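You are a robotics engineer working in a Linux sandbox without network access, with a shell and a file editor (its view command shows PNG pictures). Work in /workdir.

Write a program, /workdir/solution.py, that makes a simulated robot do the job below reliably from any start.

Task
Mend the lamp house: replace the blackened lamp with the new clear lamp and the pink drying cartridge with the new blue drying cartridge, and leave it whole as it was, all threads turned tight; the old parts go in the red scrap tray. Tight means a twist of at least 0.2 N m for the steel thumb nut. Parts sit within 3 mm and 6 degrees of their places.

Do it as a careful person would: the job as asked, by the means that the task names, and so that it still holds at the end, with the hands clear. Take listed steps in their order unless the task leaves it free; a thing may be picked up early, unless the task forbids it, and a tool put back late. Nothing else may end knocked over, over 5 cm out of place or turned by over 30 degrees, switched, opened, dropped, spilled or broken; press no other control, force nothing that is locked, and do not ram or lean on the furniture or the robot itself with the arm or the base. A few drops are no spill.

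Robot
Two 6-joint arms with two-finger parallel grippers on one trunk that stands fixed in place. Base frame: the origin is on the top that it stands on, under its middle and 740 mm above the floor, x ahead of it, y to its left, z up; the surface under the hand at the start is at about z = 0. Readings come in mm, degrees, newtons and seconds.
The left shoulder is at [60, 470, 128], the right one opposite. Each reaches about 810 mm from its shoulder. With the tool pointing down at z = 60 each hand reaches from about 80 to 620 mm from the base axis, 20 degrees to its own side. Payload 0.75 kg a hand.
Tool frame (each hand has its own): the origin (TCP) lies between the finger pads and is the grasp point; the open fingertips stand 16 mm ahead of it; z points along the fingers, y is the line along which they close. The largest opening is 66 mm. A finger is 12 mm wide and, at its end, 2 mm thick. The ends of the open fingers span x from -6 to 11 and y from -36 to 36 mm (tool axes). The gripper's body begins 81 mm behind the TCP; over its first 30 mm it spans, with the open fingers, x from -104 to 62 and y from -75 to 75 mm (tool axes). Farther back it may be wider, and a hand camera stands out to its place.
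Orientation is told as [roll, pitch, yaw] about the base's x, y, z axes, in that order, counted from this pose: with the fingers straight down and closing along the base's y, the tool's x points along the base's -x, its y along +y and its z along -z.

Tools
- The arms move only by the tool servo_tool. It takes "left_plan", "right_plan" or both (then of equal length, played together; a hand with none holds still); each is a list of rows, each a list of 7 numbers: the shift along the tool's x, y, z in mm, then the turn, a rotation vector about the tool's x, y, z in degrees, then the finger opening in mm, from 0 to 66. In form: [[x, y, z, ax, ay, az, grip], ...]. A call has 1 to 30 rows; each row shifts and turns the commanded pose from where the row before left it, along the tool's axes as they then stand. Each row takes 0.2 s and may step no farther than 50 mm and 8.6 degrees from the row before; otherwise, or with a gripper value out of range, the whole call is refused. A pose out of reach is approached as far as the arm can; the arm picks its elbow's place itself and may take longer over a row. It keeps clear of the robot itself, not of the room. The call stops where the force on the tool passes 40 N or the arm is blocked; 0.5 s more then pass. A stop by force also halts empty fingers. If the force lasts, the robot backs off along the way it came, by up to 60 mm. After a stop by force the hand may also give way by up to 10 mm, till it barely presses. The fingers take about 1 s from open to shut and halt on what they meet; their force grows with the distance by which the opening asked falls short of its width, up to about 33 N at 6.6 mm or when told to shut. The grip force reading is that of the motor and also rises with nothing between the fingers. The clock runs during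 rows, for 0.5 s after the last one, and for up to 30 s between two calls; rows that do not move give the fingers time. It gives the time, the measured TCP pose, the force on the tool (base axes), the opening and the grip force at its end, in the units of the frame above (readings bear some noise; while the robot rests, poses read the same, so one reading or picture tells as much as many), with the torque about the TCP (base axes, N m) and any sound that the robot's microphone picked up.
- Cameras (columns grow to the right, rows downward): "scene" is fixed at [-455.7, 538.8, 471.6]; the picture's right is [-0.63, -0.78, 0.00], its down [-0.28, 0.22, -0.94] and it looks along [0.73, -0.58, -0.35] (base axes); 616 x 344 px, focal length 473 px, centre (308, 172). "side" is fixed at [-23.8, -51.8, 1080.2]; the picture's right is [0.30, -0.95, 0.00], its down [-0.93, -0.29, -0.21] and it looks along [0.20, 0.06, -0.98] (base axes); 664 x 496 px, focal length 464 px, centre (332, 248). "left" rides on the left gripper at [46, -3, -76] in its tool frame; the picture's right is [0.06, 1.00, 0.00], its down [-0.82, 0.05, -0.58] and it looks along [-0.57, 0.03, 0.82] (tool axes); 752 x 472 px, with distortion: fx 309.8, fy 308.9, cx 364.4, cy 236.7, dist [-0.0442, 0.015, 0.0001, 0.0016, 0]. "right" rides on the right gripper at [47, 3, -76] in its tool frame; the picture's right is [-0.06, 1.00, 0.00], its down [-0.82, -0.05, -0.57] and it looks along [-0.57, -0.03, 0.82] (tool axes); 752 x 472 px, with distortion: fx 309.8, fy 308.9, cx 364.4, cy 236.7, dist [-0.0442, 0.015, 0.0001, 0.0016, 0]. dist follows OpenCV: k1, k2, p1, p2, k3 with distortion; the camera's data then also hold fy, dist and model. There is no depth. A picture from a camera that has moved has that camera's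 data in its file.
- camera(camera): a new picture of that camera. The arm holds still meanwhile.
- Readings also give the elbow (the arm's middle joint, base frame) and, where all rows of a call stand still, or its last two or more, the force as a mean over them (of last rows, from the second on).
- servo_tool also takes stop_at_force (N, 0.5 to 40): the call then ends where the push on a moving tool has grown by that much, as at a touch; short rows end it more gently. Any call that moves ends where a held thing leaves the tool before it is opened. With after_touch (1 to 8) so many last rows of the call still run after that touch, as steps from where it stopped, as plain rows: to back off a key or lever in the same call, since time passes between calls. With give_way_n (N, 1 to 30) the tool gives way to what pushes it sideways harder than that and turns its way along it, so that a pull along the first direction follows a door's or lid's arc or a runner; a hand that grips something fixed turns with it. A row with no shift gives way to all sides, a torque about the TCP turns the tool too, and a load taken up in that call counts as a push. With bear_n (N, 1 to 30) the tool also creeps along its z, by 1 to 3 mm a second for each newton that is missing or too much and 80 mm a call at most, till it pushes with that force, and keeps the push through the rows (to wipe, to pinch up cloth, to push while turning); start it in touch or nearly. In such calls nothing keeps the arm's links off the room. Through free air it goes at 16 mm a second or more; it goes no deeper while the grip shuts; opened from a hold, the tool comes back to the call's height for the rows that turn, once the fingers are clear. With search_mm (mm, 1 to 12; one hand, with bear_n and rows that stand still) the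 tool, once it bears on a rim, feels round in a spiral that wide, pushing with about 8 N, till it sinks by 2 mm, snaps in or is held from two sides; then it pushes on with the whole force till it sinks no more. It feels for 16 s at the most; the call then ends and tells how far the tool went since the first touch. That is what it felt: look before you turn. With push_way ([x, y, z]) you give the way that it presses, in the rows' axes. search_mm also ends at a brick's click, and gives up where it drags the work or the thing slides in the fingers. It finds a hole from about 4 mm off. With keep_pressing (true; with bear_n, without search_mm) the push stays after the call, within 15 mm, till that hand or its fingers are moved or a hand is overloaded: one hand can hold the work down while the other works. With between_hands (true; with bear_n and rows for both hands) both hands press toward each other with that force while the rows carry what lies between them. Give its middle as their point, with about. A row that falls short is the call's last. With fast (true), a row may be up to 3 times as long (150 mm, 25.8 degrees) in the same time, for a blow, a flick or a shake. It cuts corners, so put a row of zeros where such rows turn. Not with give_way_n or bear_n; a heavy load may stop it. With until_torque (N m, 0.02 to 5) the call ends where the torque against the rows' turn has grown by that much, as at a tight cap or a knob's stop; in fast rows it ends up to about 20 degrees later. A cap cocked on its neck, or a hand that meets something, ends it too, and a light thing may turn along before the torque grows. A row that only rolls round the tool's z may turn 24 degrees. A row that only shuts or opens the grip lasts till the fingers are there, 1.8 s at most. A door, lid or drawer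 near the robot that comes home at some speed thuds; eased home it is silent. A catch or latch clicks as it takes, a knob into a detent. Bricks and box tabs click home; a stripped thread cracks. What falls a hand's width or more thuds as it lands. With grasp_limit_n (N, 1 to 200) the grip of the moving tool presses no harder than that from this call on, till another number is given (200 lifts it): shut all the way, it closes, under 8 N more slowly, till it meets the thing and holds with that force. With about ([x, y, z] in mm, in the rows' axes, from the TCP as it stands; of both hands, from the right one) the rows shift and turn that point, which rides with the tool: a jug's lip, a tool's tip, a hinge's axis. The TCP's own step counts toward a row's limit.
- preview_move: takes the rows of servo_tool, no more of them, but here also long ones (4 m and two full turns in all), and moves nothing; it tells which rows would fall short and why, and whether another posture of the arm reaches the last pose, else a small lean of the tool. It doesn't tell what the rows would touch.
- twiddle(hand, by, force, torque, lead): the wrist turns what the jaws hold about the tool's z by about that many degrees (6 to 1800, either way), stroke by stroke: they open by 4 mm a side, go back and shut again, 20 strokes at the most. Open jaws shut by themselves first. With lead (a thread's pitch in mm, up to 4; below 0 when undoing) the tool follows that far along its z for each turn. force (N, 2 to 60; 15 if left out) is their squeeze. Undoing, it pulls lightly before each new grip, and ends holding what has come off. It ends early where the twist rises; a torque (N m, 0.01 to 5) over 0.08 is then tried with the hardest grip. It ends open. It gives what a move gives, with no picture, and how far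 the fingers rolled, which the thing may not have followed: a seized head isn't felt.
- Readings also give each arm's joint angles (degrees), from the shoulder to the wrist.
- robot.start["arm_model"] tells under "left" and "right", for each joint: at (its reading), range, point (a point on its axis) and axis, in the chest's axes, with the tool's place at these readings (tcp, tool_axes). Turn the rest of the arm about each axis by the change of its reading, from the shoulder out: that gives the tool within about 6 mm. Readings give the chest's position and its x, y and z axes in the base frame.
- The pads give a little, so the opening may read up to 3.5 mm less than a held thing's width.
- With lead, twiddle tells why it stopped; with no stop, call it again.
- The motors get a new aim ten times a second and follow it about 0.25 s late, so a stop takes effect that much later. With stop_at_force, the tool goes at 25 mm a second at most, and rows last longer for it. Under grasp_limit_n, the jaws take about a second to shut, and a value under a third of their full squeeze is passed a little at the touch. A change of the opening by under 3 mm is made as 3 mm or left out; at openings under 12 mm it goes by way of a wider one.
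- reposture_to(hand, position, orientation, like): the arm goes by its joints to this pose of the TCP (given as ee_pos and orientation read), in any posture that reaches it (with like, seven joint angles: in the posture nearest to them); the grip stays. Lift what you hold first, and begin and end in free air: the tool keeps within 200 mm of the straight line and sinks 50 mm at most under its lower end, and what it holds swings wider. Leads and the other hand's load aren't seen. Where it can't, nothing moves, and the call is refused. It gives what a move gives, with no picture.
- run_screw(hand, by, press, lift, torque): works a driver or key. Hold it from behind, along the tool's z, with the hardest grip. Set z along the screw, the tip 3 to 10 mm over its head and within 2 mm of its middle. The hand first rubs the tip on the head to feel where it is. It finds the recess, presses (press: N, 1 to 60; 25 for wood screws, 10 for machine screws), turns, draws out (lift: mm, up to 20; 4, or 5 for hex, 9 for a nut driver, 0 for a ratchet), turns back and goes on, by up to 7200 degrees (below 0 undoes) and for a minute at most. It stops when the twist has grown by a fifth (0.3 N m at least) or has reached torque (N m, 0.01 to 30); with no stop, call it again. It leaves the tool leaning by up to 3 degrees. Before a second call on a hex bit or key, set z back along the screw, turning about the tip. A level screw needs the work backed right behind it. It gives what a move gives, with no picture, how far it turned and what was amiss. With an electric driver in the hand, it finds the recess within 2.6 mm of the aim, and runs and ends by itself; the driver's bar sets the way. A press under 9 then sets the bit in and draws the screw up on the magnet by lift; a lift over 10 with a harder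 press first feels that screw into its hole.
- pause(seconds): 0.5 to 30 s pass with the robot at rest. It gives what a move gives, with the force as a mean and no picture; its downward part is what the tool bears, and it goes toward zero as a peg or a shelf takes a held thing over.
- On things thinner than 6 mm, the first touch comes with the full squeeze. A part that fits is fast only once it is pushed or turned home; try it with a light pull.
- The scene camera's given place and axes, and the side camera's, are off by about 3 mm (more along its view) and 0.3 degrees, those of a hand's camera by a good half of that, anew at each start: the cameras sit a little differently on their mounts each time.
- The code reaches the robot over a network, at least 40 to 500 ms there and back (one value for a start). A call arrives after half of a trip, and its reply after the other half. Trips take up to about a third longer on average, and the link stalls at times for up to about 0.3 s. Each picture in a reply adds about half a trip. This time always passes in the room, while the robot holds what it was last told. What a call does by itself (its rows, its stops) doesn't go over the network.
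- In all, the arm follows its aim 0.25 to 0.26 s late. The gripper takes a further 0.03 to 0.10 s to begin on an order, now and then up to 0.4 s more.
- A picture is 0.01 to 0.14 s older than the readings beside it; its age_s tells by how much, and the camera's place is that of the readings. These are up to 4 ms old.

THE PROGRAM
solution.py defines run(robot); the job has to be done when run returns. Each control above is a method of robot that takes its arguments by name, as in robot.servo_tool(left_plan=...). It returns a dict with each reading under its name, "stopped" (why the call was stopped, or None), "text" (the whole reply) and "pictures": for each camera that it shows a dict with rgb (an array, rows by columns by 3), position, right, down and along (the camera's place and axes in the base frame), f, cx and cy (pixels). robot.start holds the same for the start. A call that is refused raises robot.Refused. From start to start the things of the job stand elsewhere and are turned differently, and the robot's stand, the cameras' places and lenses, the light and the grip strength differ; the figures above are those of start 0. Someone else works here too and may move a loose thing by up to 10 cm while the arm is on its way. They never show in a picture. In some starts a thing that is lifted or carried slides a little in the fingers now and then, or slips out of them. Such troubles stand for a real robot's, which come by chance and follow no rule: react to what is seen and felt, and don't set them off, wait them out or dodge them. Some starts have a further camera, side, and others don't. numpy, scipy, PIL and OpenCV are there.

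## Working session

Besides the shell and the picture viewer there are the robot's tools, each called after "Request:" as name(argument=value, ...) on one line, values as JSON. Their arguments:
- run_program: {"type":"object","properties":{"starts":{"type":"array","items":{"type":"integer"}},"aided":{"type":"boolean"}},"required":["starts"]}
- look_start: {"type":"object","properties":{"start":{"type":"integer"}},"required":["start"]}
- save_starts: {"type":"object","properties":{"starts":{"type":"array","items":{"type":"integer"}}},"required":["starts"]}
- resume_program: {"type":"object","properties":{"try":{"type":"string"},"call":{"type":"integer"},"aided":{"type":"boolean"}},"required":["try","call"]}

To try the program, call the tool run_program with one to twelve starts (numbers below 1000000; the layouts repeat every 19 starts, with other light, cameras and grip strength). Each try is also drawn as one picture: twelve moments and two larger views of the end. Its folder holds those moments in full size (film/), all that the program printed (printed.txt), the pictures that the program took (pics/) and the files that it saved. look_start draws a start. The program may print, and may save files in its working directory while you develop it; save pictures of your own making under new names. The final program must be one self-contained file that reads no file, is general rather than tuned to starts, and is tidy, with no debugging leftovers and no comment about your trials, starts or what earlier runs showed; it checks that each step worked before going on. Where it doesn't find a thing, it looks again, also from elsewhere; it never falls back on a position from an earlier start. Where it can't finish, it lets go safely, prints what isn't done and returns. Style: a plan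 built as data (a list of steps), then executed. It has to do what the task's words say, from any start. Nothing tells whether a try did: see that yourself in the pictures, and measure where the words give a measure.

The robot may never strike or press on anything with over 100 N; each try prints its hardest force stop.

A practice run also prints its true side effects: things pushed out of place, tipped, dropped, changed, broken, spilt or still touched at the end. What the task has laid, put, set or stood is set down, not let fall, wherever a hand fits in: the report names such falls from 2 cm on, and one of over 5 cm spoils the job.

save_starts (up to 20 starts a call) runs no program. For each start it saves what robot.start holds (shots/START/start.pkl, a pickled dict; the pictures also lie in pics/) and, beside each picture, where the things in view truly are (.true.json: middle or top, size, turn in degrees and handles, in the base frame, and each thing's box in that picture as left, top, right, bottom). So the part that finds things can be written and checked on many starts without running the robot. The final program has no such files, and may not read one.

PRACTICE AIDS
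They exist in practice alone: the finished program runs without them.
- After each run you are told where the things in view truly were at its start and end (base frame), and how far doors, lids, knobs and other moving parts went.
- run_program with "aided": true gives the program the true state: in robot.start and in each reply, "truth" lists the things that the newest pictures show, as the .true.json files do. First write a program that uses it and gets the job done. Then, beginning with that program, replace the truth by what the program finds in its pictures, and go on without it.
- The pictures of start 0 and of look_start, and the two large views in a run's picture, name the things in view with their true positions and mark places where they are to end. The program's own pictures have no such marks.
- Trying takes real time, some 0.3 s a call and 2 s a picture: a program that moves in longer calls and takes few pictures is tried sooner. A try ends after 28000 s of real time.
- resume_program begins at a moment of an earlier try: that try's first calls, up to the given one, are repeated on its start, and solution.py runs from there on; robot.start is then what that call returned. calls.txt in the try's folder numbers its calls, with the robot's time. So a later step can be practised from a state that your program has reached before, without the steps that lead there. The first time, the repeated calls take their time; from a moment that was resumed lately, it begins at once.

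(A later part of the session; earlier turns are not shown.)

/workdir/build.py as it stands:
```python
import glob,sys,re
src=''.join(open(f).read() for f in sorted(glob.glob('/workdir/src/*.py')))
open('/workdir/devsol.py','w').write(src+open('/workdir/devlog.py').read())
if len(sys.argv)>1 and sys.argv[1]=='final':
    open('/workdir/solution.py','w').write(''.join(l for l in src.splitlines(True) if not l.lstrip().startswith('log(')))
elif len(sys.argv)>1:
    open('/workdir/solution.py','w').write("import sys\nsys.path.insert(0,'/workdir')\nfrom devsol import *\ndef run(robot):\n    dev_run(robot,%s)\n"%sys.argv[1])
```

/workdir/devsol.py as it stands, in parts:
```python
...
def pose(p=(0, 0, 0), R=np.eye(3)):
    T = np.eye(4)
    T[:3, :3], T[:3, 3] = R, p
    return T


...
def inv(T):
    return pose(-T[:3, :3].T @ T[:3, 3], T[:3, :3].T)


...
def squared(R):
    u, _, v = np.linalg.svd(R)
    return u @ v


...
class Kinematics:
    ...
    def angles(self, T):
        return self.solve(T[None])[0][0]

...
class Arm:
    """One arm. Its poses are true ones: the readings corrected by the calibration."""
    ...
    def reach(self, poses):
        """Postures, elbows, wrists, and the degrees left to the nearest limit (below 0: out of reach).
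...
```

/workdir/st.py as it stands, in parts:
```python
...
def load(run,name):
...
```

Request:
run_program(starts=[135,136,137,138,139,140,141,142,143,144,145,146], aided=false)

```text
start 135: the program ran to its end; ended at 1050 s after 444 calls; force stops 1, the hardest at 40 N; side effects: lamp drier old is still touched; picture: runs/067_start135/film.png
truly, at the start (base frame, mm): lamp house base middle [127.0, 194.0, 52.0], turned -101.0 degrees; lamp hood middle [131.0, 193.0, 75.0], turned -101.0 degrees; blue drying cartridge middle [107.0, 38.0, 10.0], turned -1.0 degrees; clear lamp middle [90.0, -118.0, 14.0], turned -124.0 degrees; steel thumb nut middle [140.0, 240.0, 104.0], turned -101.0 degrees; steel thumb nut middle [123.0, 146.0, 104.0], turned -101.0 degrees; lamp scrap top [30.0, -240.0, 4.0], turned -90.0 degrees; spares holder middle [180.0, -240.0, 10.0], turned -90.0 degrees; leaflet middle [378.0, -68.0, 133.0], turned -88.0 degrees; leaflet middle [389.0, -890.0, 133.0], turned -90.0 degrees
truly, at the end (base frame, mm): lamp house base middle [144.0, 191.0, 52.0], turned 177.0 degrees; lamp hood middle [-5.0, 240.0, 45.0], turned -92.0 degrees; blue drying cartridge middle [107.0, 38.0, 10.0], turned -1.0 degrees; clear lamp middle [161.0, 185.0, 59.0], turned 7.0 degrees; steel thumb nut middle [245.0, 172.0, 9.0], turned -104.0 degrees; steel thumb nut middle [177.0, 329.0, 9.0], turned -150.0 degrees; blackened lamp middle [6.0, -223.0, 18.0], turned 140.0 degrees; pink drying cartridge middle [8.0, -295.0, 60.0], turned -79.0 degrees; lamp scrap top [29.0, -243.0, 4.0], turned -91.0 degrees; red scrap tray middle [29.0, -243.0, 15.0], turned -91.0 degrees; spares holder middle [180.0, -240.0, 10.0], turned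 -90.0 degrees; leaflet middle [378.0, -68.0, 133.0], turned -88.0 degrees
put the pink cartridge in the tray: the right arm was stopped: stopped in row 5 (right hand): the force on the tool passed its limit at 40 N (the readings are from after the stop); the commanded pose is now the measured one
put the pink cartridge in the tray: a pose is out of the right arm's reach
put the pink cartridge in the tray: no free way for the right arm
put the pink cartridge in the tray: no free way for the right arm
put the pink cartridge in the tray: no free way for the right arm
put the pink cartridge in the tray: no free way for the right arm
put the pink cartridge in the tray: no free way for the right arm
put the pink cartridge in the tray: no free way for the right arm
let go safely: no free way for the right arm
let go safely: no free way for the right arm
let go safely: no free way for the right arm
let go safely: no free way for the right arm
let go safely: no free way for the right arm
let go safely: no free way for the right arm
let go safely: no free way for the right arm
let go safely: no free way for the right arm
Not done: put the pink cartridge in the tray; fit the blue cartridge; put on the hood; put on and tighten a thumb nut; put on and tighten a thumb nut; put the lamp house back; take the hands clear.

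start 136: the program ran to its end; ended at 1425 s after 688 calls; force stops 0; side effects: none; picture: runs/067_start136/film.png
truly, at the start (base frame, mm): lamp house base middle [175.0, 71.0, 52.0], turned -64.0 degrees; lamp hood middle [180.0, 73.0, 75.0], turned -64.0 degrees; blue drying cartridge middle [257.0, -110.0, 10.0], turned 161.0 degrees; clear lamp middle [175.0, -81.0, 14.0], turned 24.0 degrees; steel thumb nut middle [159.0, 117.0, 104.0], turned -64.0 degrees; steel thumb nut middle [201.0, 30.0, 104.0], turned -64.0 degrees; lamp scrap top [30.0, -240.0, 4.0], turned -90.0 degrees; leaflet middle [404.0, 73.0, 133.0], turned -89.0 degrees; spares holder middle [180.0, -240.0, 10.0], turned -90.0 degrees; red scrap tray middle [30.0, -240.0, 15.0], turned -90.0 degrees
truly, at the end (base frame, mm): lamp house base middle [174.0, 72.0, 52.0], turned -64.0 degrees; lamp hood middle [178.0, 73.0, 75.0], turned -64.0 degrees; steel thumb nut middle [158.0, 117.0, 104.0], turned 1.0 degrees; steel thumb nut middle [200.0, 31.0, 104.0], turned 61.0 degrees; blackened lamp middle [52.0, -209.0, 18.0], turned -39.0 degrees; pink drying cartridge middle [14.0, -278.0, 14.0], turned -30.0 degrees; lamp scrap top [30.0, -240.0, 4.0], turned -90.0 degrees; spares holder middle [180.0, -240.0, 10.0], turned -90.0 degrees; red scrap tray middle [30.0, -240.0, 15.0], turned -90.0 degrees
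The lamp house is mended.

start 137: the program ran to its end; ended at 1573 s after 718 calls; force stops 0; side effects: none; picture: runs/067_start137/film.png
truly, at the start (base frame, mm): lamp house base middle [169.0, 72.0, 52.0], turned -130.0 degrees; lamp hood middle [173.0, 68.0, 75.0], turned -130.0 degrees; blue drying cartridge middle [177.0, -67.0, 10.0], turned 171.0 degrees; clear lamp middle [243.0, -100.0, 14.0], turned 44.0 degrees; steel thumb nut middle [204.0, 105.0, 104.0], turned -130.0 degrees; steel thumb nut middle [142.0, 32.0, 104.0], turned -130.0 degrees; lamp scrap top [30.0, -240.0, 4.0], turned -90.0 degrees; leaflet middle [423.0, 37.0, 133.0], turned -97.0 degrees; spares holder middle [180.0, -240.0, 10.0], turned -90.0 degrees; red scrap tray middle [30.0, -240.0, 15.0], turned -90.0 degrees
truly, at the end (base frame, mm): lamp house base middle [159.0, 80.0, 52.0], turned -136.0 degrees; lamp hood middle [162.0, 76.0, 75.0], turned -136.0 degrees; steel thumb nut middle [127.0, 43.0, 104.0], turned -41.0 degrees; steel thumb nut middle [197.0, 109.0, 104.0], turned -83.0 degrees; blackened lamp middle [29.0, -278.0, 18.0], turned -99.0 degrees; pink drying cartridge middle [32.0, -206.0, 14.0], turned 150.0 degrees; lamp scrap top [30.0, -240.0, 4.0], turned -90.0 degrees; spares holder middle [180.0, -240.0, 10.0], turned -90.0 degrees; red scrap tray middle [30.0, -240.0, 15.0], turned -90.0 degrees
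fit the blue cartridge: the blue cartridge is not home
The lamp house is mended.

start 138: the program ran to its end; ended at 1650 s after 807 calls; force stops 0; side effects: none; picture: runs/067_start138/film.png
truly, at the start (base frame, mm): lamp house base middle [167.0, 101.0, 52.0], turned -129.0 degrees; lamp hood middle [170.0, 98.0, 75.0], turned -129.0 degrees; blue drying cartridge middle [127.0, -155.0, 10.0], turned 87.0 degrees; clear lamp middle [276.0, -67.0, 14.0], turned 124.0 degrees; steel thumb nut middle [201.0, 135.0, 104.0], turned -129.0 degrees; steel thumb nut middle [141.0, 60.0, 104.0], turned -129.0 degrees; lamp scrap top [30.0, -240.0, 4.0], turned -90.0 degrees; leaflet middle [431.0, -30.0, 133.0], turned -87.0 degrees; spares holder middle [180.0, -240.0, 10.0], turned -90.0 degrees; red scrap tray middle [30.0, -240.0, 15.0], turned -90.0 degrees
truly, at the end (base frame, mm): lamp house base middle [173.0, 115.0, 52.0], turned -130.0 degrees; lamp hood middle [176.0, 112.0, 75.0], turned -130.0 degrees; steel thumb nut middle [146.0, 74.0, 104.0], turned -41.0 degrees; steel thumb nut middle [208.0, 148.0, 104.0], turned -22.0 degrees; blackened lamp middle [27.0, -207.0, 18.0], turned -99.0 degrees; pink drying cartridge middle [32.0, -275.0, 14.0], turned 180.0 degrees; lamp scrap top [30.0, -240.0, 4.0], turned -90.0 degrees; spares holder middle [180.0, -240.0, 10.0], turned -90.0 degrees; red scrap tray middle [30.0, -240.0, 15.0], turned -90.0 degrees
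put on and tighten a thumb nut: the thumb nut has moved
put on and tighten a thumb nut: a thumb nut does not take the thread
put on and tighten a thumb nut: the left arm was stopped: it is blocked
The lamp house is mended.

start 139: the program ran to its end; ended at 1587 s after 717 calls; force stops 0; side effects: none; picture: runs/067_start139/film.png
truly, at the start (base frame, mm): lamp house base middle [139.0, 7.0, 52.0], turned 74.0 degrees; lamp hood middle [134.0, 8.0, 75.0], turned 74.0 degrees; blue drying cartridge middle [74.0, -135.0, 10.0], turned -136.0 degrees; clear lamp middle [-105.0, 161.0, 14.0], turned 116.0 degrees; steel thumb nut middle [121.0, -38.0, 104.0], turned 74.0 degrees; steel thumb nut middle [148.0, 54.0, 104.0], turned 74.0 degrees; lamp scrap top [170.0, 240.0, 4.0], turned 90.0 degrees; red scrap tray middle [170.0, 240.0, 15.0], turned 90.0 degrees; spares holder middle [20.0, 240.0, 10.0], turned 90.0 degrees
truly, at the end (base frame, mm): lamp house base middle [139.0, 6.0, 52.0], turned 74.0 degrees; lamp hood middle [134.0, 7.0, 75.0], turned 74.0 degrees; steel thumb nut middle [121.0, -39.0, 104.0], turned -174.0 degrees; steel thumb nut middle [148.0, 53.0, 104.0], turned -143.0 degrees; blackened lamp middle [191.0, 270.0, 18.0], turned -38.0 degrees; pink drying cartridge middle [149.0, 190.0, 14.0], turned 121.0 degrees; lamp scrap top [170.0, 240.0, 4.0], turned 90.0 degrees; red scrap tray middle [170.0, 240.0, 15.0], turned 90.0 degrees
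The lamp house is mended.

start 140: the program ran to its end; ended at 1624 s after 755 calls; force stops 0; side effects: none; picture: runs/067_start140/film.png
truly, at the start (base frame, mm): lamp house base middle [28.0, -171.0, 52.0], turned 73.0 degrees; lamp hood middle [24.0, -170.0, 75.0], turned 73.0 degrees; blue drying cartridge middle [117.0, 8.0, 10.0], turned -109.0 degrees; clear lamp middle [-109.0, 11.0, 14.0], turned -116.0 degrees; steel thumb nut middle [10.0, -216.0, 104.0], turned 73.0 degrees; steel thumb nut middle [38.0, -124.0, 104.0], turned 73.0 degrees; lamp scrap top [70.0, 240.0, 4.0], turned 90.0 degrees
truly, at the end (base frame, mm): lamp house base middle [31.0, -174.0, 52.0], turned 72.0 degrees; lamp hood middle [26.0, -172.0, 75.0], turned 72.0 degrees; blue drying cartridge middle [33.0, -153.0, 54.0], turned -35.0 degrees; clear lamp middle [21.0, -189.0, 59.0], turned -120.0 degrees; steel thumb nut middle [11.0, -218.0, 104.0], turned 145.0 degrees; steel thumb nut middle [41.0, -127.0, 104.0], turned 140.0 degrees; blackened lamp middle [74.0, 197.0, 18.0], turned 172.0 degrees; pink drying cartridge middle [69.0, 276.0, 14.0], turned -180.0 degrees; lamp scrap top [70.0, 240.0, 4.0], turned 90.0 degrees; red scrap tray middle [70.0, 240.0, 15.0], turned 90.0 degrees
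The lamp house is mended.

start 141: the program ran to its end; ended at 1337 s after 709 calls; force stops 0; side effects: none; picture: runs/067_start141/film.png
truly, at the start (base frame, mm): lamp house base middle [45.0, 164.0, 52.0], turned -49.0 degrees; lamp hood middle [48.0, 167.0, 75.0], turned -49.0 degrees; blue drying cartridge middle [129.0, 3.0, 10.0], turned -142.0 degrees; clear lamp middle [290.0, 19.0, 14.0], turned 14.0 degrees; steel thumb nut middle [17.0, 203.0, 104.0], turned -49.0 degrees; steel thumb nut middle [80.0, 131.0, 104.0], turned -49.0 degrees; lamp scrap top [30.0, -240.0, 4.0], turned -90.0 degrees; spares holder middle [180.0, -240.0, 10.0], turned -90.0 degrees; leaflet middle [389.0, -890.0, 133.0], turned -90.0 degrees
truly, at the end (base frame, mm): lamp house base middle [47.0, 165.0, 52.0], turned -48.0 degrees; lamp hood middle [51.0, 169.0, 75.0], turned -48.0 degrees; steel thumb nut middle [19.0, 204.0, 104.0], turned 98.0 degrees; steel thumb nut middle [83.0, 132.0, 104.0], turned 51.0 degrees; blackened lamp middle [28.0, -206.0, 18.0], turned -99.0 degrees; pink drying cartridge middle [27.0, -275.0, 14.0], turned 180.0 degrees; lamp scrap top [30.0, -240.0, 4.0], turned -90.0 degrees; spares holder middle [180.0, -240.0, 10.0], turned -90.0 degrees; red scrap tray middle [30.0, -240.0, 15.0], turned -90.0 degrees
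The lamp house is mended.

start 142: the program ran to its end; ended at 1412 s after 772 calls; force stops 0; side effects: none; picture: runs/067_start142/film.png
truly, at the start (base frame, mm): lamp house base middle [212.0, 113.0, 52.0], turned -113.0 degrees; lamp hood middle [216.0, 111.0, 75.0], turned -113.0 degrees; blue drying cartridge middle [270.0, -38.0, 10.0], turned -99.0 degrees; clear lamp middle [149.0, -28.0, 14.0], turned 108.0 degrees; steel thumb nut middle [235.0, 155.0, 104.0], turned -113.0 degrees; steel thumb nut middle [198.0, 67.0, 104.0], turned -113.0 degrees; lamp scrap top [80.0, -240.0, 4.0], turned -90.0 degrees; leaflet middle [435.0, 13.0, 133.0], turned -92.0 degrees; spares holder middle [230.0, -240.0, 10.0], turned -90.0 degrees; red scrap tray middle [80.0, -240.0, 15.0], turned -90.0 degrees
truly, at the end (base frame, mm): lamp house base middle [202.0, 115.0, 52.0], turned -119.0 degrees; lamp hood middle [206.0, 111.0, 75.0], turned -120.0 degrees; steel thumb nut middle [183.0, 70.0, 104.0], turned -117.0 degrees; steel thumb nut middle [230.0, 154.0, 104.0], turned 27.0 degrees; blackened lamp middle [91.0, -200.0, 18.0], turned -175.0 degrees; pink drying cartridge middle [98.0, -298.0, 14.0], turned -121.0 degrees; lamp scrap top [79.0, -243.0, 4.0], turned -90.0 degrees; spares holder middle [230.0, -240.0, 10.0], turned -90.0 degrees; red scrap tray middle [79.0, -243.0, 15.0], turned -90.0 degrees
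The lamp house is mended.

start 143: the program ran to its end; ended at 1317 s after 705 calls; force stops 0; side effects: none; picture: runs/067_start143/film.png
truly, at the start (base frame, mm): lamp house base middle [59.0, 188.0, 52.0], turned -100.0 degrees; lamp hood middle [64.0, 187.0, 75.0], turned -100.0 degrees; blue drying cartridge middle [158.0, 32.0, 10.0], turned -149.0 degrees; clear lamp middle [342.0, -182.0, 14.0], turned 7.0 degrees; steel thumb nut middle [72.0, 234.0, 104.0], turned -100.0 degrees; steel thumb nut middle [55.0, 140.0, 104.0], turned -100.0 degrees; lamp scrap top [30.0, -240.0, 4.0], turned -90.0 degrees; spares holder middle [180.0, -240.0, 10.0], turned -90.0 degrees; leaflet middle [367.0, 124.0, 133.0], turned -106.0 degrees; leaflet middle [389.0, -890.0, 133.0], turned -90.0 degrees
truly, at the end (base frame, mm): lamp house base middle [59.0, 189.0, 52.0], turned -100.0 degrees; lamp hood middle [64.0, 188.0, 75.0], turned -100.0 degrees; steel thumb nut middle [55.0, 141.0, 104.0], turned 18.0 degrees; steel thumb nut middle [72.0, 235.0, 104.0], turned 26.0 degrees; blackened lamp middle [-1.0, -213.0, 19.0], turned -32.0 degrees; pink drying cartridge middle [50.0, -275.0, 14.0], turned 30.0 degrees; lamp scrap top [30.0, -240.0, 4.0], turned -90.0 degrees; spares holder middle [180.0, -240.0, 10.0], turned -90.0 degrees; leaflet middle [367.0, 124.0, 133.0], turned -106.0 degrees; red scrap tray middle [30.0, -240.0, 15.0], turned -90.0 degrees
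The lamp house is mended.

start 144: the program ran to its end; ended at 1706 s after 863 calls; force stops 0; side effects: none; picture: runs/067_start144/film.png
truly, at the start (base frame, mm): lamp house base middle [459.0, -74.0, 52.0], turned 55.0 degrees; lamp hood middle [455.0, -71.0, 75.0], turned 55.0 degrees; blue drying cartridge middle [222.0, 245.0, 10.0], turned -104.0 degrees; clear lamp middle [424.0, 88.0, 14.0], turned 28.0 degrees; steel thumb nut middle [427.0, -111.0, 104.0], turned 55.0 degrees; steel thumb nut middle [483.0, -32.0, 104.0], turned 55.0 degrees; lamp scrap top [470.0, 240.0, 4.0], turned 90.0 degrees; leaflet middle [186.0, -118.0, 133.0], turned 86.0 degrees; spares holder middle [320.0, 240.0, 10.0], turned 90.0 degrees; red scrap tray middle [470.0, 240.0, 15.0], turned 90.0 degrees
truly, at the end (base frame, mm): lamp house base middle [460.0, -76.0, 52.0], turned 55.0 degrees; lamp hood middle [455.0, -74.0, 75.0], turned 54.0 degrees; blue drying cartridge middle [468.0, -56.0, 54.0], turned -45.0 degrees; steel thumb nut middle [428.0, -112.0, 104.0], turned 180.0 degrees; steel thumb nut middle [484.0, -34.0, 104.0], turned -180.0 degrees; blackened lamp middle [464.0, 196.0, 18.0], turned 63.0 degrees; pink drying cartridge middle [450.0, 272.0, 14.0], turned -120.0 degrees; lamp scrap top [468.0, 237.0, 4.0], turned 90.0 degrees; spares holder middle [320.0, 240.0, 10.0], turned 90.0 degrees; leaflet middle [186.0, -118.0, 133.0], turned 86.0 degrees; red scrap tray middle [468.0, 237.0, 15.0], turned 90.0 degrees
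The lamp house is mended.

start 145: the program ran to its end; ended at 1405 s after 767 calls; force stops 0; side effects: none; picture: runs/067_start145/film.png
truly, at the start (base frame, mm): lamp house base middle [166.0, 124.0, 52.0], turned -105.0 degrees; lamp hood middle [171.0, 123.0, 75.0], turned -105.0 degrees; blue drying cartridge middle [151.0, -98.0, 10.0], turned 12.0 degrees; clear lamp middle [235.0, -35.0, 14.0], turned 66.0 degrees; steel thumb nut middle [184.0, 169.0, 104.0], turned -105.0 degrees; steel thumb nut middle [158.0, 76.0, 104.0], turned -105.0 degrees; lamp scrap top [80.0, -240.0, 4.0], turned -90.0 degrees; leaflet middle [437.0, 98.0, 133.0], turned -88.0 degrees; spares holder middle [230.0, -240.0, 10.0], turned -90.0 degrees; red scrap tray middle [80.0, -240.0, 15.0], turned -90.0 degrees
truly, at the end (base frame, mm): lamp house base middle [161.0, 127.0, 52.0], turned -108.0 degrees; lamp hood middle [166.0, 125.0, 75.0], turned -108.0 degrees; steel thumb nut middle [151.0, 80.0, 104.0], turned 27.0 degrees; steel thumb nut middle [180.0, 172.0, 104.0], turned 2.0 degrees; blackened lamp middle [85.0, -205.0, 18.0], turned -177.0 degrees; pink drying cartridge middle [80.0, -274.0, 14.0], turned 0.0 degrees; lamp scrap top [80.0, -241.0, 4.0], turned -90.0 degrees; spares holder middle [230.0, -240.0, 10.0], turned -90.0 degrees; red scrap tray middle [80.0, -241.0, 15.0], turned -90.0 degrees
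The lamp house is mended.

start 146: the program ran to its end; ended at 1461 s after 835 calls; force stops 0; side effects: none; picture: runs/067_start146/film.png
truly, at the start (base frame, mm): lamp house base middle [161.0, 3.0, 52.0], turned -73.0 degrees; lamp hood middle [165.0, 4.0, 75.0], turned -73.0 degrees; blue drying cartridge middle [224.0, -126.0, 10.0], turned 175.0 degrees; clear lamp middle [174.0, -196.0, 14.0], turned 149.0 degrees; steel thumb nut middle [151.0, 50.0, 104.0], turned -73.0 degrees; steel thumb nut middle [180.0, -42.0, 104.0], turned -73.0 degrees; lamp scrap top [80.0, -240.0, 4.0], turned -90.0 degrees; leaflet middle [406.0, 65.0, 133.0], turned -80.0 degrees; spares holder middle [230.0, -240.0, 10.0], turned -90.0 degrees; red scrap tray middle [80.0, -240.0, 15.0], turned -90.0 degrees
truly, at the end (base frame, mm): lamp house base middle [160.0, 4.0, 52.0], turned -73.0 degrees; lamp hood middle [166.0, 5.0, 75.0], turned -73.0 degrees; steel thumb nut middle [151.0, 51.0, 104.0], turned 171.0 degrees; steel thumb nut middle [179.0, -41.0, 104.0], turned 52.0 degrees; blackened lamp middle [80.0, -200.0, 18.0], turned 81.0 degrees; pink drying cartridge middle [77.0, -276.0, 14.0], turned 180.0 degrees; lamp scrap top [77.0, -240.0, 4.0], turned -90.0 degrees; spares holder middle [230.0, -242.0, 10.0], turned -90.0 degrees; red scrap tray middle [77.0, -240.0, 15.0], turned -90.0 degrees
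put on and tighten a thumb nut: the left arm was stopped: stopped in row 6 (left hand): the held thing left the tool; the commanded pose is now the measured one
The lamp house is mended.
```

```bash
cd /workdir; ls runs/067_start135 runs/067_start135/film; ls runs/067_start135/pics | tail -60; cat runs/067_start135/printed.txt | head -30; tail -30 runs/067_start135/calls.txt
```

```text
runs/067_start135:
calls.txt
film
film.png
pics
printed.txt
solution.py

runs/067_start135/film:
00_0s.png
01_56s.png
02_139s.png
03_217s.png
04_341s.png
05_495s.png
06_645s.png
07_845s.png
08_877s.png
09_929s.png
10_989s.png
11_1050s.png
441_side.json
441_side.png
443_right.json
443_right.png
445_scene.json
445_scene.png
446_side.json
446_side.png
448_scene.json
448_scene.png
449_side.json
449_side.png
451_scene.json
451_scene.png
452_side.json
452_side.png
454_scene.json
454_scene.png
455_side.json
455_side.png
457_scene.json
457_scene.png
458_side.json
458_side.png
460_scene.json
460_scene.png
461_side.json
461_side.png
462_scene.json
462_scene.png
463_side.json
463_side.png
465_scene.json
465_scene.png
466_side.json
466_side.png
468_scene.json
468_scene.png
469_side.json
469_side.png
471_scene.json
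471_scene.png
472_side.json
472_side.png
474_scene.json
474_scene.png
475_side.json
475_side.png
477_scene.json
477_scene.png
478_side.json
478_side.png
480_scene.json
480_scene.png
481_side.json
481_side.png
483_scene.json
483_scene.png
484_side.json
484_side.png
put the pink cartridge in the tray: the right arm was stopped: stopped in row 5 (right hand): the force on the tool passed its limit at 40 N (the readings are from after the stop); the commanded pose is now the measured one
put the pink cartridge in the tray: a pose is out of the right arm's reach
put the pink cartridge in the tray: no free way for the right arm
put the pink cartridge in the tray: no free way for the right arm
put the pink cartridge in the tray: no free way for the right arm
put the pink cartridge in the tray: no free way for the right arm
put the pink cartridge in the tray: no free way for the right arm
put the pink cartridge in the tray: no free way for the right arm
let go safely: no free way for the right arm
let go safely: no free way for the right arm
let go safely: no free way for the right arm
let go safely: no free way for the right arm
let go safely: no free way for the right arm
let go safely: no free way for the right arm
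let go safely: no free way for the right arm
let go safely: no free way for the right arm
Not done: put the pink cartridge in the tray; fit the blue cartridge; put on the hood; put on and tighten a thumb nut; put on and tighten a thumb nut; put the lamp house back; take the hands clear.
415 877.5 s camera
416 888.8 s servo_tool
417 888.9 s camera
418 889.1 s camera
419 900.2 s servo_tool
420 900.3 s camera
421 900.5 s camera
422 911.0 s camera
423 911.2 s camera
424 929.3 s servo_tool
425 929.5 s camera
426 929.7 s camera
427 948.0 s servo_tool
428 948.2 s camera
429 948.4 s camera
430 968.9 s servo_tool
431 969.0 s camera
432 969.2 s camera
433 989.0 s servo_tool
434 989.2 s camera
435 989.4 s camera
436 1009.8 s servo_tool
437 1009.9 s camera
438 1010.2 s camera
439 1029.5 s servo_tool
440 1029.7 s camera
441 1029.9 s camera
442 1049.1 s servo_tool
443 1049.2 s camera
444 1049.4 s camera
```

View /workdir/runs/067_start135/film.png

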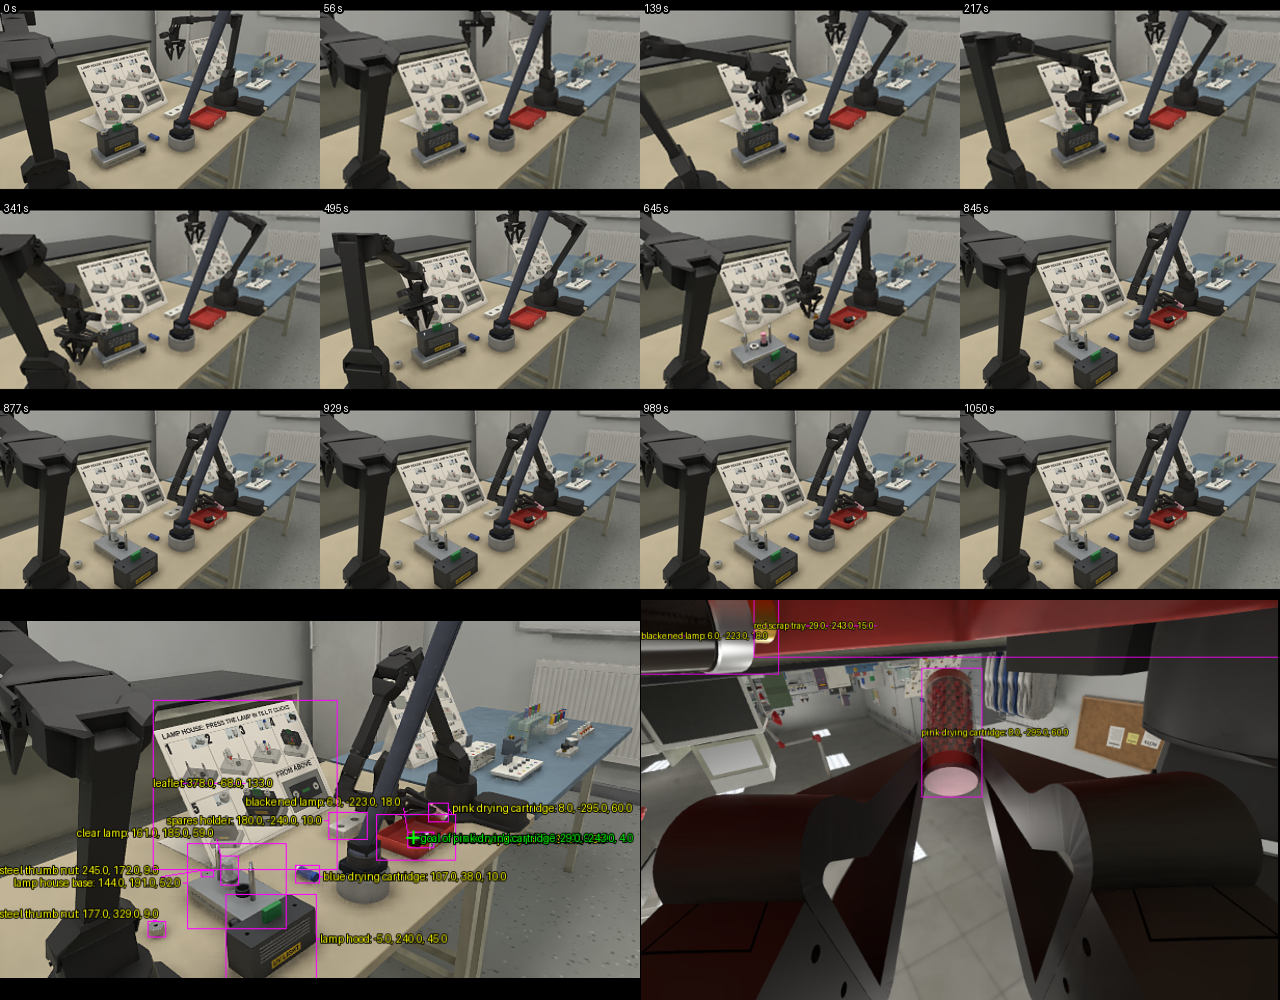

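```bash
cd /workdir && sed -n 305,416p runs/067_start135/calls.txt | awk '{printf "%s:%s%s ", $1,$2,substr($4,1,1)} END{print ""}'; ls runs/067_start135/pics/*.png | xargs -n1 basename | awk -F_ '$1>=320 && $1<=446' | tr '\n' ' '; cat devlog.py mont.py
```

```text
305:636.5s 306:637.7s 307:637.8c 308:639.8s 309:641.6s 310:641.8c 311:644.7s 312:646.3s 313:646.5c 314:648.3s 315:649.8s 316:651.2s 317:652.7s 318:653.9s 319:655.4s 320:657.0s 321:658.7s 322:661.2s 323:661.3c 324:661.8c 325:662.0c 326:669.6s 327:676.6s 328:678.2s 329:679.9s 330:680.0c 331:681.6s 332:682.9s 333:684.3s 334:685.8s 335:685.9c 336:687.8s 337:688.0c 338:689.5s 339:690.7s 340:690.9c 341:692.8s 342:694.8s 343:695.1c 344:702.0s 345:703.9s 346:705.5s 347:705.7c 348:708.0s 349:708.1c 350:710.0s 351:710.2c 352:712.0s 353:713.4s 354:714.7s 355:715.9s 356:717.2s 357:718.6s 358:720.5s 359:722.0s 360:723.5s 361:725.9s 362:726.0c 363:726.6c 364:726.8c 365:738.5s 366:745.5s 367:749.9s 368:751.6s 369:751.7c 370:753.7s 371:755.2s 372:756.6s 373:757.9s 374:759.1s 375:759.3c 376:761.5s 377:762.8s 378:764.0s 379:764.2c 380:766.2s 381:769.1s 382:770.9s 383:777.6s 384:784.2s 385:790.9s 386:797.6s 387:804.2s 388:810.9s 389:817.5s 390:824.2s 391:827.6s 392:829.7s 393:829.9c 394:837.4s 395:839.1s 396:839.2c 397:841.0s 398:842.5s 399:844.5s 400:844.7c 401:844.9c 402:847.2s 403:847.3c 404:849.6s 405:849.7c 406:850.0c 407:858.0s 408:858.1c 409:858.3c 410:865.6s 411:865.8c 412:866.0c 413:877.2s 414:877.3c 415:877.5c 416:888.8s 
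321_left.png 322_scene.png 323_side.png 328_right.png 329_scene.png 330_side.png 333_right.png 337_right.png 343_right.png 346_right.png 350_right.png 360_right.png 361_scene.png 362_side.png 367_left.png 372_left.png 374_left.png 377_left.png 380_left.png 385_left.png 387_left.png 389_left.png 400_left.png 401_scene.png 402_side.png 407_right.png 413_right.png 417_right.png 433_right.png 436_right.png 440_scene.png 441_side.png 443_right.png 445_scene.png 446_side.png 
# ---- dev only
import pickle, os, time, re
np.set_printoptions(suppress=True, linewidth=200, precision=1)
LOG = dict(file=None, robot=None, job=None, step=0)
def fmt(x):
    if isinstance(x, Fit): return 'fit %.2f/%d' % (x.share, x.count)
    if isinstance(x, Hop): return '%s g%d c%.1f->%s%s' % (x.arm.side, round(np.degrees(np.arccos(-x.grasp.T[2, 2]))), x.grasp.cost, x.site.T[:3, 3].round(), 'H' if x.site.host else 'T' if x.site.floor else '')
    if isinstance(x, Arm):
        extra = [l for l in x.text.split('\n') if not l.startswith(('left_', 'right_', 'chest', 'time_s', 'stops so far', 'stopped in', 'heard')) and 'joints allow' not in l]
        m = re.search(x.side + r'_ft_torque: (.*)', x.text)
        return 'p%s w%.1f F%s M%s %s' % (x.T[:3, 3], x.width, x.force, m and m.group(1), ' '.join(extra)[:300])
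    if isinstance(x, (float, np.floating)): return '%.2f' % x
    return str(x)
MID = {'blackened lamp': 28, 'clear lamp': 28, 'pink cartridge': 24, 'blue cartridge': 24, 'thumb nut': 8.5, 'hood': 45}
def true_of(name, T):
    r = LOG['robot']
    if not r or not r.truth or name not in MID: return ''
    c = carry(T, Z * MID[name]); ts = [t for t in r.truth if all(w in t['name'] for w in name.split())]
    if not ts: return ' T:unseen'
    t = min(ts, key=lambda t: np.linalg.norm(c - (t.get('centre') or t.get('top'))))
    return ' T:err%s tilt %.1f/%s' % (c - (t.get('centre') or t.get('top')), angle_between(T[:3, 2], Z), t.get('tilt', 0))
def log(tag, *a):
    a = list(a)
    if tag == 'HITCH' and not isinstance(a[0], Hitch):
        import traceback; print(''.join(traceback.format_exception(a[0])[-4:]))
    if tag in ('refit', 'in hand', 'in hand again') and LOG['job'] and LOG['file']:
        j = LOG['job']
        with open('fits.pkl', 'ab') as f: pickle.dump(dict(pic=LOG['robot'].pic, tag=tag, name=a[0], fit=a[1].T, guess=a[2], arms={m.side: (m.read, m.errors, m.mount, m.width) for m in j.arms},
            things=[(t.local, t.host.side if isinstance(t.host, Arm) else t.host and 'house', t.floor) for t in j.room.things]), f)
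    if len(a) > 1 and isinstance(a[-2], Fit) and isinstance(a[-1], np.ndarray):
        D = inv(a[-1]) @ a[-2].T; a[-1] = '%s %s @%s' % (D[:3, 3], turn_of(D[:3, :3]), a[-2].T[:3, 3]) + true_of(a[-3], a[-2].T)
    r = LOG['robot']
    line = '%s %s %s' % ('[%d|%s]' % (r.n, r.pic) if r else '', tag, ' '.join(fmt(x) for x in a))
    if LOG['file']: LOG['file'].write(line + '\n'); LOG['file'].flush()
    elif LOG.get('echo'): print(line)
    if tag == 'mark' and LOG['job']: snapshot(a[0])
def snapshot(name):
    pickle.dump((LOG['robot'].n, LOG['step'], LOG['job']), open('state_%d_%s.pkl' % (LOG['robot'].n, name), 'wb'))
class Spy:
    def __init__(s, robot, n=0, blind=False):
        s.r, s.n, s.pic, s.truth, s.Refused = robot, n, '', None, robot.Refused
        s.start = dict(robot.start)
        if blind: s.start['pictures'] = {k: v for k, v in robot.start['pictures'].items() if k != 'side'}
    def __reduce__(s): return (current, ())
    def __getattr__(s, name):
        def call(**k):
            out = getattr(s.r, name)(**k); s.n += 1
            if name == 'camera':
                s.truth = out.get('truth'); fs = sorted(f for f in os.listdir('pics') if f.endswith('png')) if os.path.isdir('pics') else ['']
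                if LOG['step'] == 13 and s.truth and k['camera'] == 'side': log('TRUTH', [(t['centre'][2], t.get('tilt', 0)) for t in s.truth if 'blue' in t['name'] or 'clear' in t['name']])
                s.pic = max(fs, key=lambda f: int(f.split('_')[0] or 0)).split('_')[0]
            else:
                m = re.search(r'heard.*', out.get('text', ''))
                if m or out.get('stopped'): log('!', m and m.group(0) or '', (out.get('stopped') or '').split(';')[0][:110])
            return out
        return call
def current(): return LOG['robot']
def dev_run(robot, state=None, stop=99, blind=False, skip=(), fix=None, n=None):
    LOG['file'] = open('log.txt', 'w'); spy = LOG['robot'] = Spy(robot, 0, blind); first = 0
    if state:
        spy.n, first, job = pickle.load(open(state, 'rb'))
        class R: start = pickle.load(open('/workdir/shots/0/start.pkl', 'rb'))
        new = Mender(R)
        for a, b in [(job, new), (job.eyes, new.eyes), (job.room, new.room), *zip(job.arms, new.arms), *zip(job.room.things, new.room.things)]:
            for k, v in b.__dict__.items():
                if k not in a.__dict__ or k in ('shape', 'grasps', 'patches', 'spots', 'fixed', 'rests', 'width') and not isinstance(a, Arm): setattr(a, k, v)
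        if fix:
            for a in job.arms: a.take(robot.start); a.aim = a.read
            spy.n = n; LOG['job'] = job; fix(job)
    else: job = Mender(spy)
    LOG['job'] = job; t0 = time.time()
    for k, (name, *step) in enumerate(job.steps()):
        if first <= k < stop and k not in skip:
            LOG['step'] = k; log('STEP', k, name, 'cpu %d wall %d' % (time.process_time(), time.time() - t0)); snapshot('step%d' % k)
            if not job.attempt(name, *step): print('FAILED', k, name); break
            if k == 17: print('DONE')
            if k in (1, 3): log('WORLD', *['%s %s' % (t.name[:5], t.resting()[1].round()) if t.known else t.name + ' ?' for t in job.room.things[:6]])
    LOG['step'] = stop; snapshot('end'); print('calls', spy.n, 'wall', round(time.time() - t0), 'cpu', round(time.process_time()))
def slipped(index, side='left', T=None):
    def fix(job):
        part = job.room.things[index]; arm = [a for a in job.arms if a.side == side][0]
        part.grasp = part.grasps[0]; part.put(inv(part.grasp.T), arm); arm.grip = 0.0; job.recover()
    return fix
def dev_load(robot, state):
    LOG['file'] = open('log.txt', 'w'); spy = LOG['robot'] = Spy(robot, 0, False); LOG['echo'] = True
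    spy.n, first, job = pickle.load(open(state, 'rb')); LOG['job'] = job
    return job
def show(tag, arm, *names):
    c = LOG['robot'].camera(camera=arm.side)
    print(tag, fmt(arm), 'q', arm.q.round(2).tolist(), [(t['centre'], t.get('tilt', 0)) for n in names for t in c['truth'] if n in t['name']])
import sys
from PIL import Image, ImageDraw
def mont(files,out,cols=3,w=None,labels=None):
    ims=[Image.open(f).convert('RGB') if isinstance(f,str) else f for f in files]
    if w: ims=[i.resize((w,int(i.height*w/i.width)),Image.LANCZOS) for i in ims]
    W=max(i.width for i in ims);H=max(i.height for i in ims)
    rows=(len(ims)+cols-1)//cols
    M=Image.new('RGB',(W*cols,H*rows))
    d=ImageDraw.Draw(M)
    for k,i in enumerate(ims):
        M.paste(i,((k%cols)*W,(k//cols)*H))
        l=labels[k] if labels else (files[k][-28:] if isinstance(files[k],str) else str(k))
        d.text(((k%cols)*W+3,(k//cols)*H+3),l,fill=(255,255,0))
    M.save(out)
if __name__=='__main__':
    mont(sys.argv[4:],sys.argv[1],int(sys.argv[2]),int(sys.argv[3]) or None)
```

```bash
cd /workdir && P=runs/067_start135/pics; python3 mont.py v/b.png 4 400 $P/362_side.png $P/367_left.png $P/372_left.png $P/374_left.png $P/377_left.png $P/380_left.png $P/385_left.png $P/387_left.png $P/389_left.png $P/400_left.png $P/402_side.png $P/407_right.png $P/413_right.png $P/417_right.png $P/433_right.png $P/436_right.png; python3 - <<'E'
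import json,glob
for n in ('433_right','436_right','443_right'):
    print(n,open('/workdir/runs/067_start135/pics/%s.json'%n).read()[:600].replace('\n',''))
E
```

```text
433_right {"position": [110.6, 143.9, 228.5], "right": [0.9827, -0.1816, 0.0363], "down": [-0.1727, -0.9694, -0.1747], "along": [0.0669, 0.1654, -0.984], "f": 309.8, "cx": 364.4, "cy": 236.7, "fy": 308.9, "dist": [-0.0442, 0.015, 0.0001, 0.0016, 0], "model": "radial", "age_s": 0.032}
436_right {"position": [98.3, -248.7, 32.2], "right": [0.555, -0.8306, 0.0445], "down": [0.3819, 0.302, 0.8735], "along": [-0.7389, -0.4678, 0.4848], "f": 309.8, "cx": 364.4, "cy": 236.7, "fy": 308.9, "dist": [-0.0442, 0.015, 0.0001, 0.0016, 0], "model": "radial", "age_s": 0.037}
443_right {"position": [97.1, -251.6, 32.7], "right": [0.555, -0.83, 0.055], "down": [0.3945, 0.3209, 0.8611], "along": [-0.7323, -0.4562, 0.5055], "f": 309.8, "cx": 364.4, "cy": 236.7, "fy": 308.9, "dist": [-0.0442, 0.015, 0.0001, 0.0016, 0], "model": "radial", "age_s": 0.041}
```

View /workdir/v/b.png

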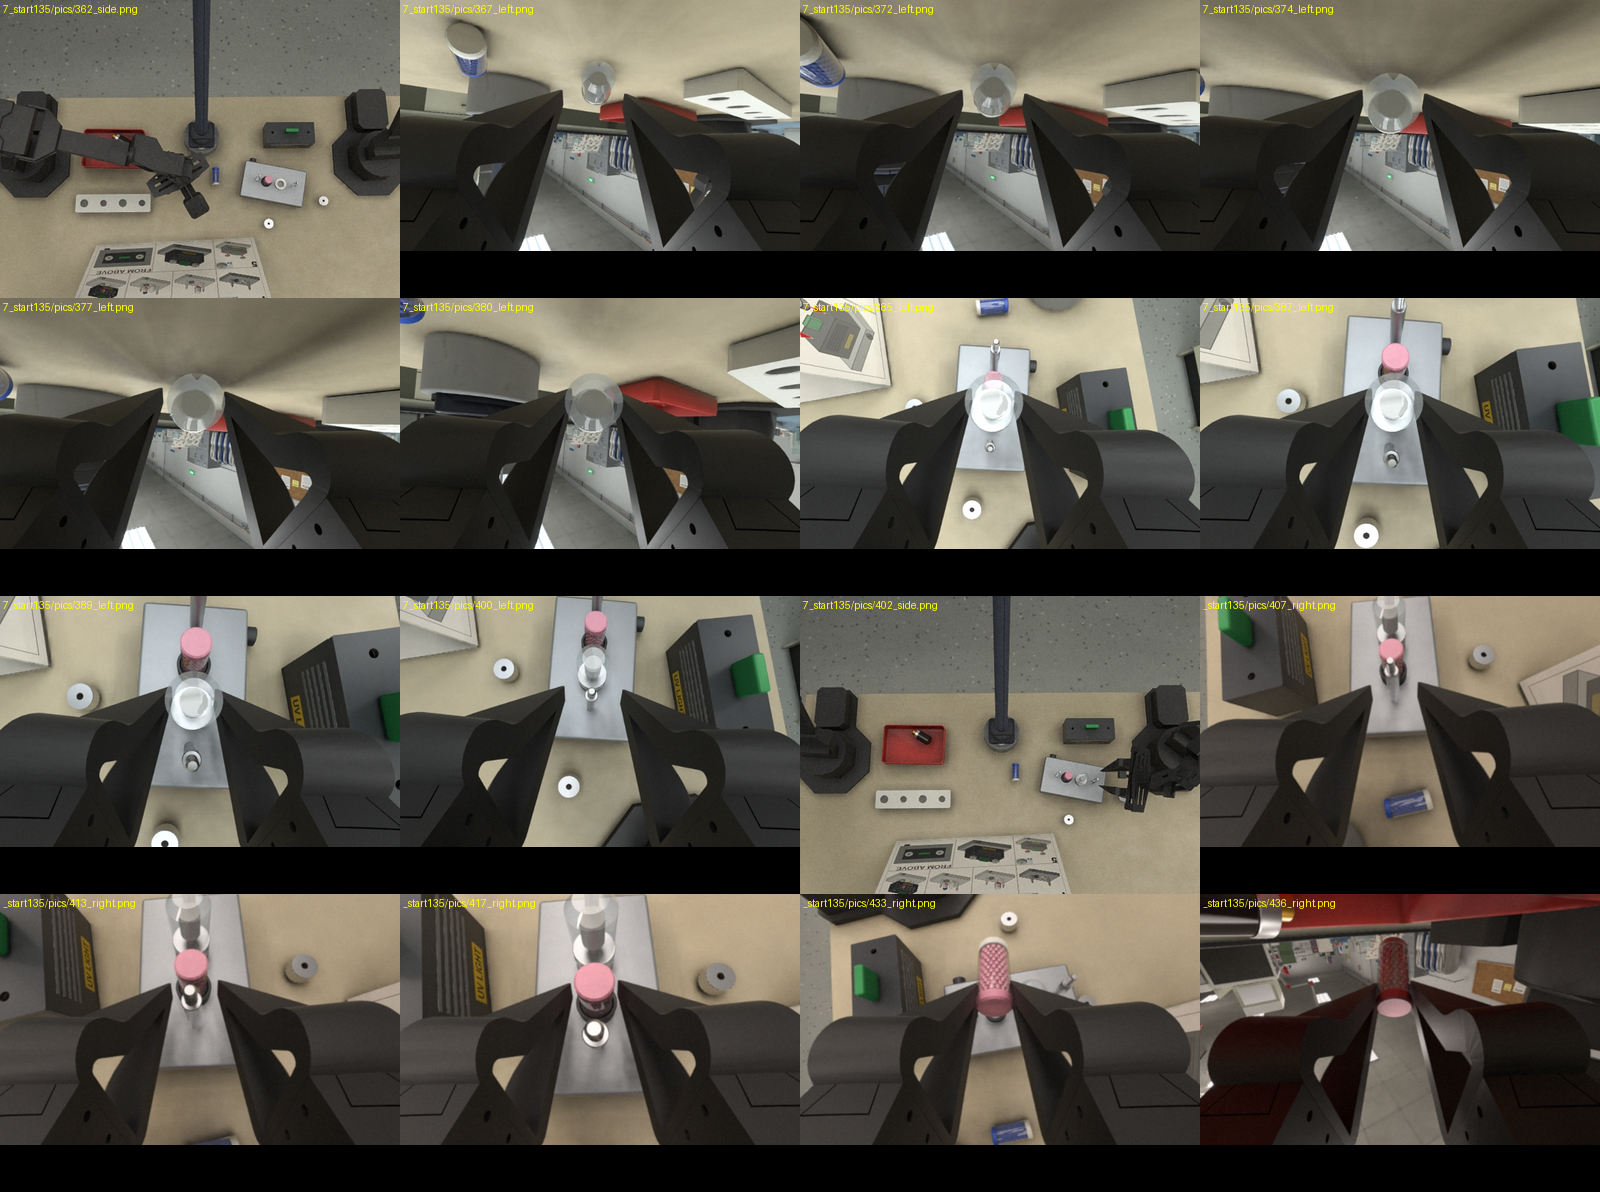

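```bash
cd /workdir && python3 build.py && python3 - <<'E'
import sys,json,pickle
sys.path.insert(0,'/workdir')
from devsol import *
class R: start=pickle.load(open('/workdir/shots/2/start.pkl','rb'))
a=Arm(R,'right')
print(a.kin.range)
for n in ('407','413','417','433','436','443'):
    j=json.load(open('/workdir/runs/067_start135/pics/%s_right.json'%n))
    C=pose(j['position'],squared(np.array([j['right'],j['down'],j['along']]).T))
    T=C@inv(a.told_mount)
    print(n,T[:3,3],T[:3,2].round(2).tolist(),a.kin.angles(T),a.reach(T)[3])
E
```

```text
[[-175.   175. ]
 [ -92.8   81.2]
 [  -9.2  166.8]
 [-175.   175. ]
 [-105.   126. ]
 [-174.9  175.1]]
407 [112.  115.6 104. ] [0.15, 0.69, -0.7] [  87.3   35.6   80.6  -20.8   20.1 -159.3] [6.1]
413 [117.3 148.2  72.4] [0.16, 0.7, -0.7] [  86.9   43.9   73.1  -21.3   18.8 -159.4] [4.8]
417 [118.8 165.4  58.5] [0.15, 0.7, -0.7] [  86.7   48.1   68.5  -20.    18.8 -160.9] [4.8]
433 [117.1 163.1 141.5] [0.16, 0.69, -0.7] [  87.    42.    62.1  -13.    31.8 -168.5] [2.5]
436 [  30.5 -291.6   71.5] [-0.82, -0.56, -0.11] [  65.    39.2  115.9   32.   105.3 -167.9] [3.1]
443 [  29.8 -293.5   73.9] [-0.83, -0.56, -0.08] [  64.9   39.6  116.2   32.1  106.1 -167.5] [3.4]
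```

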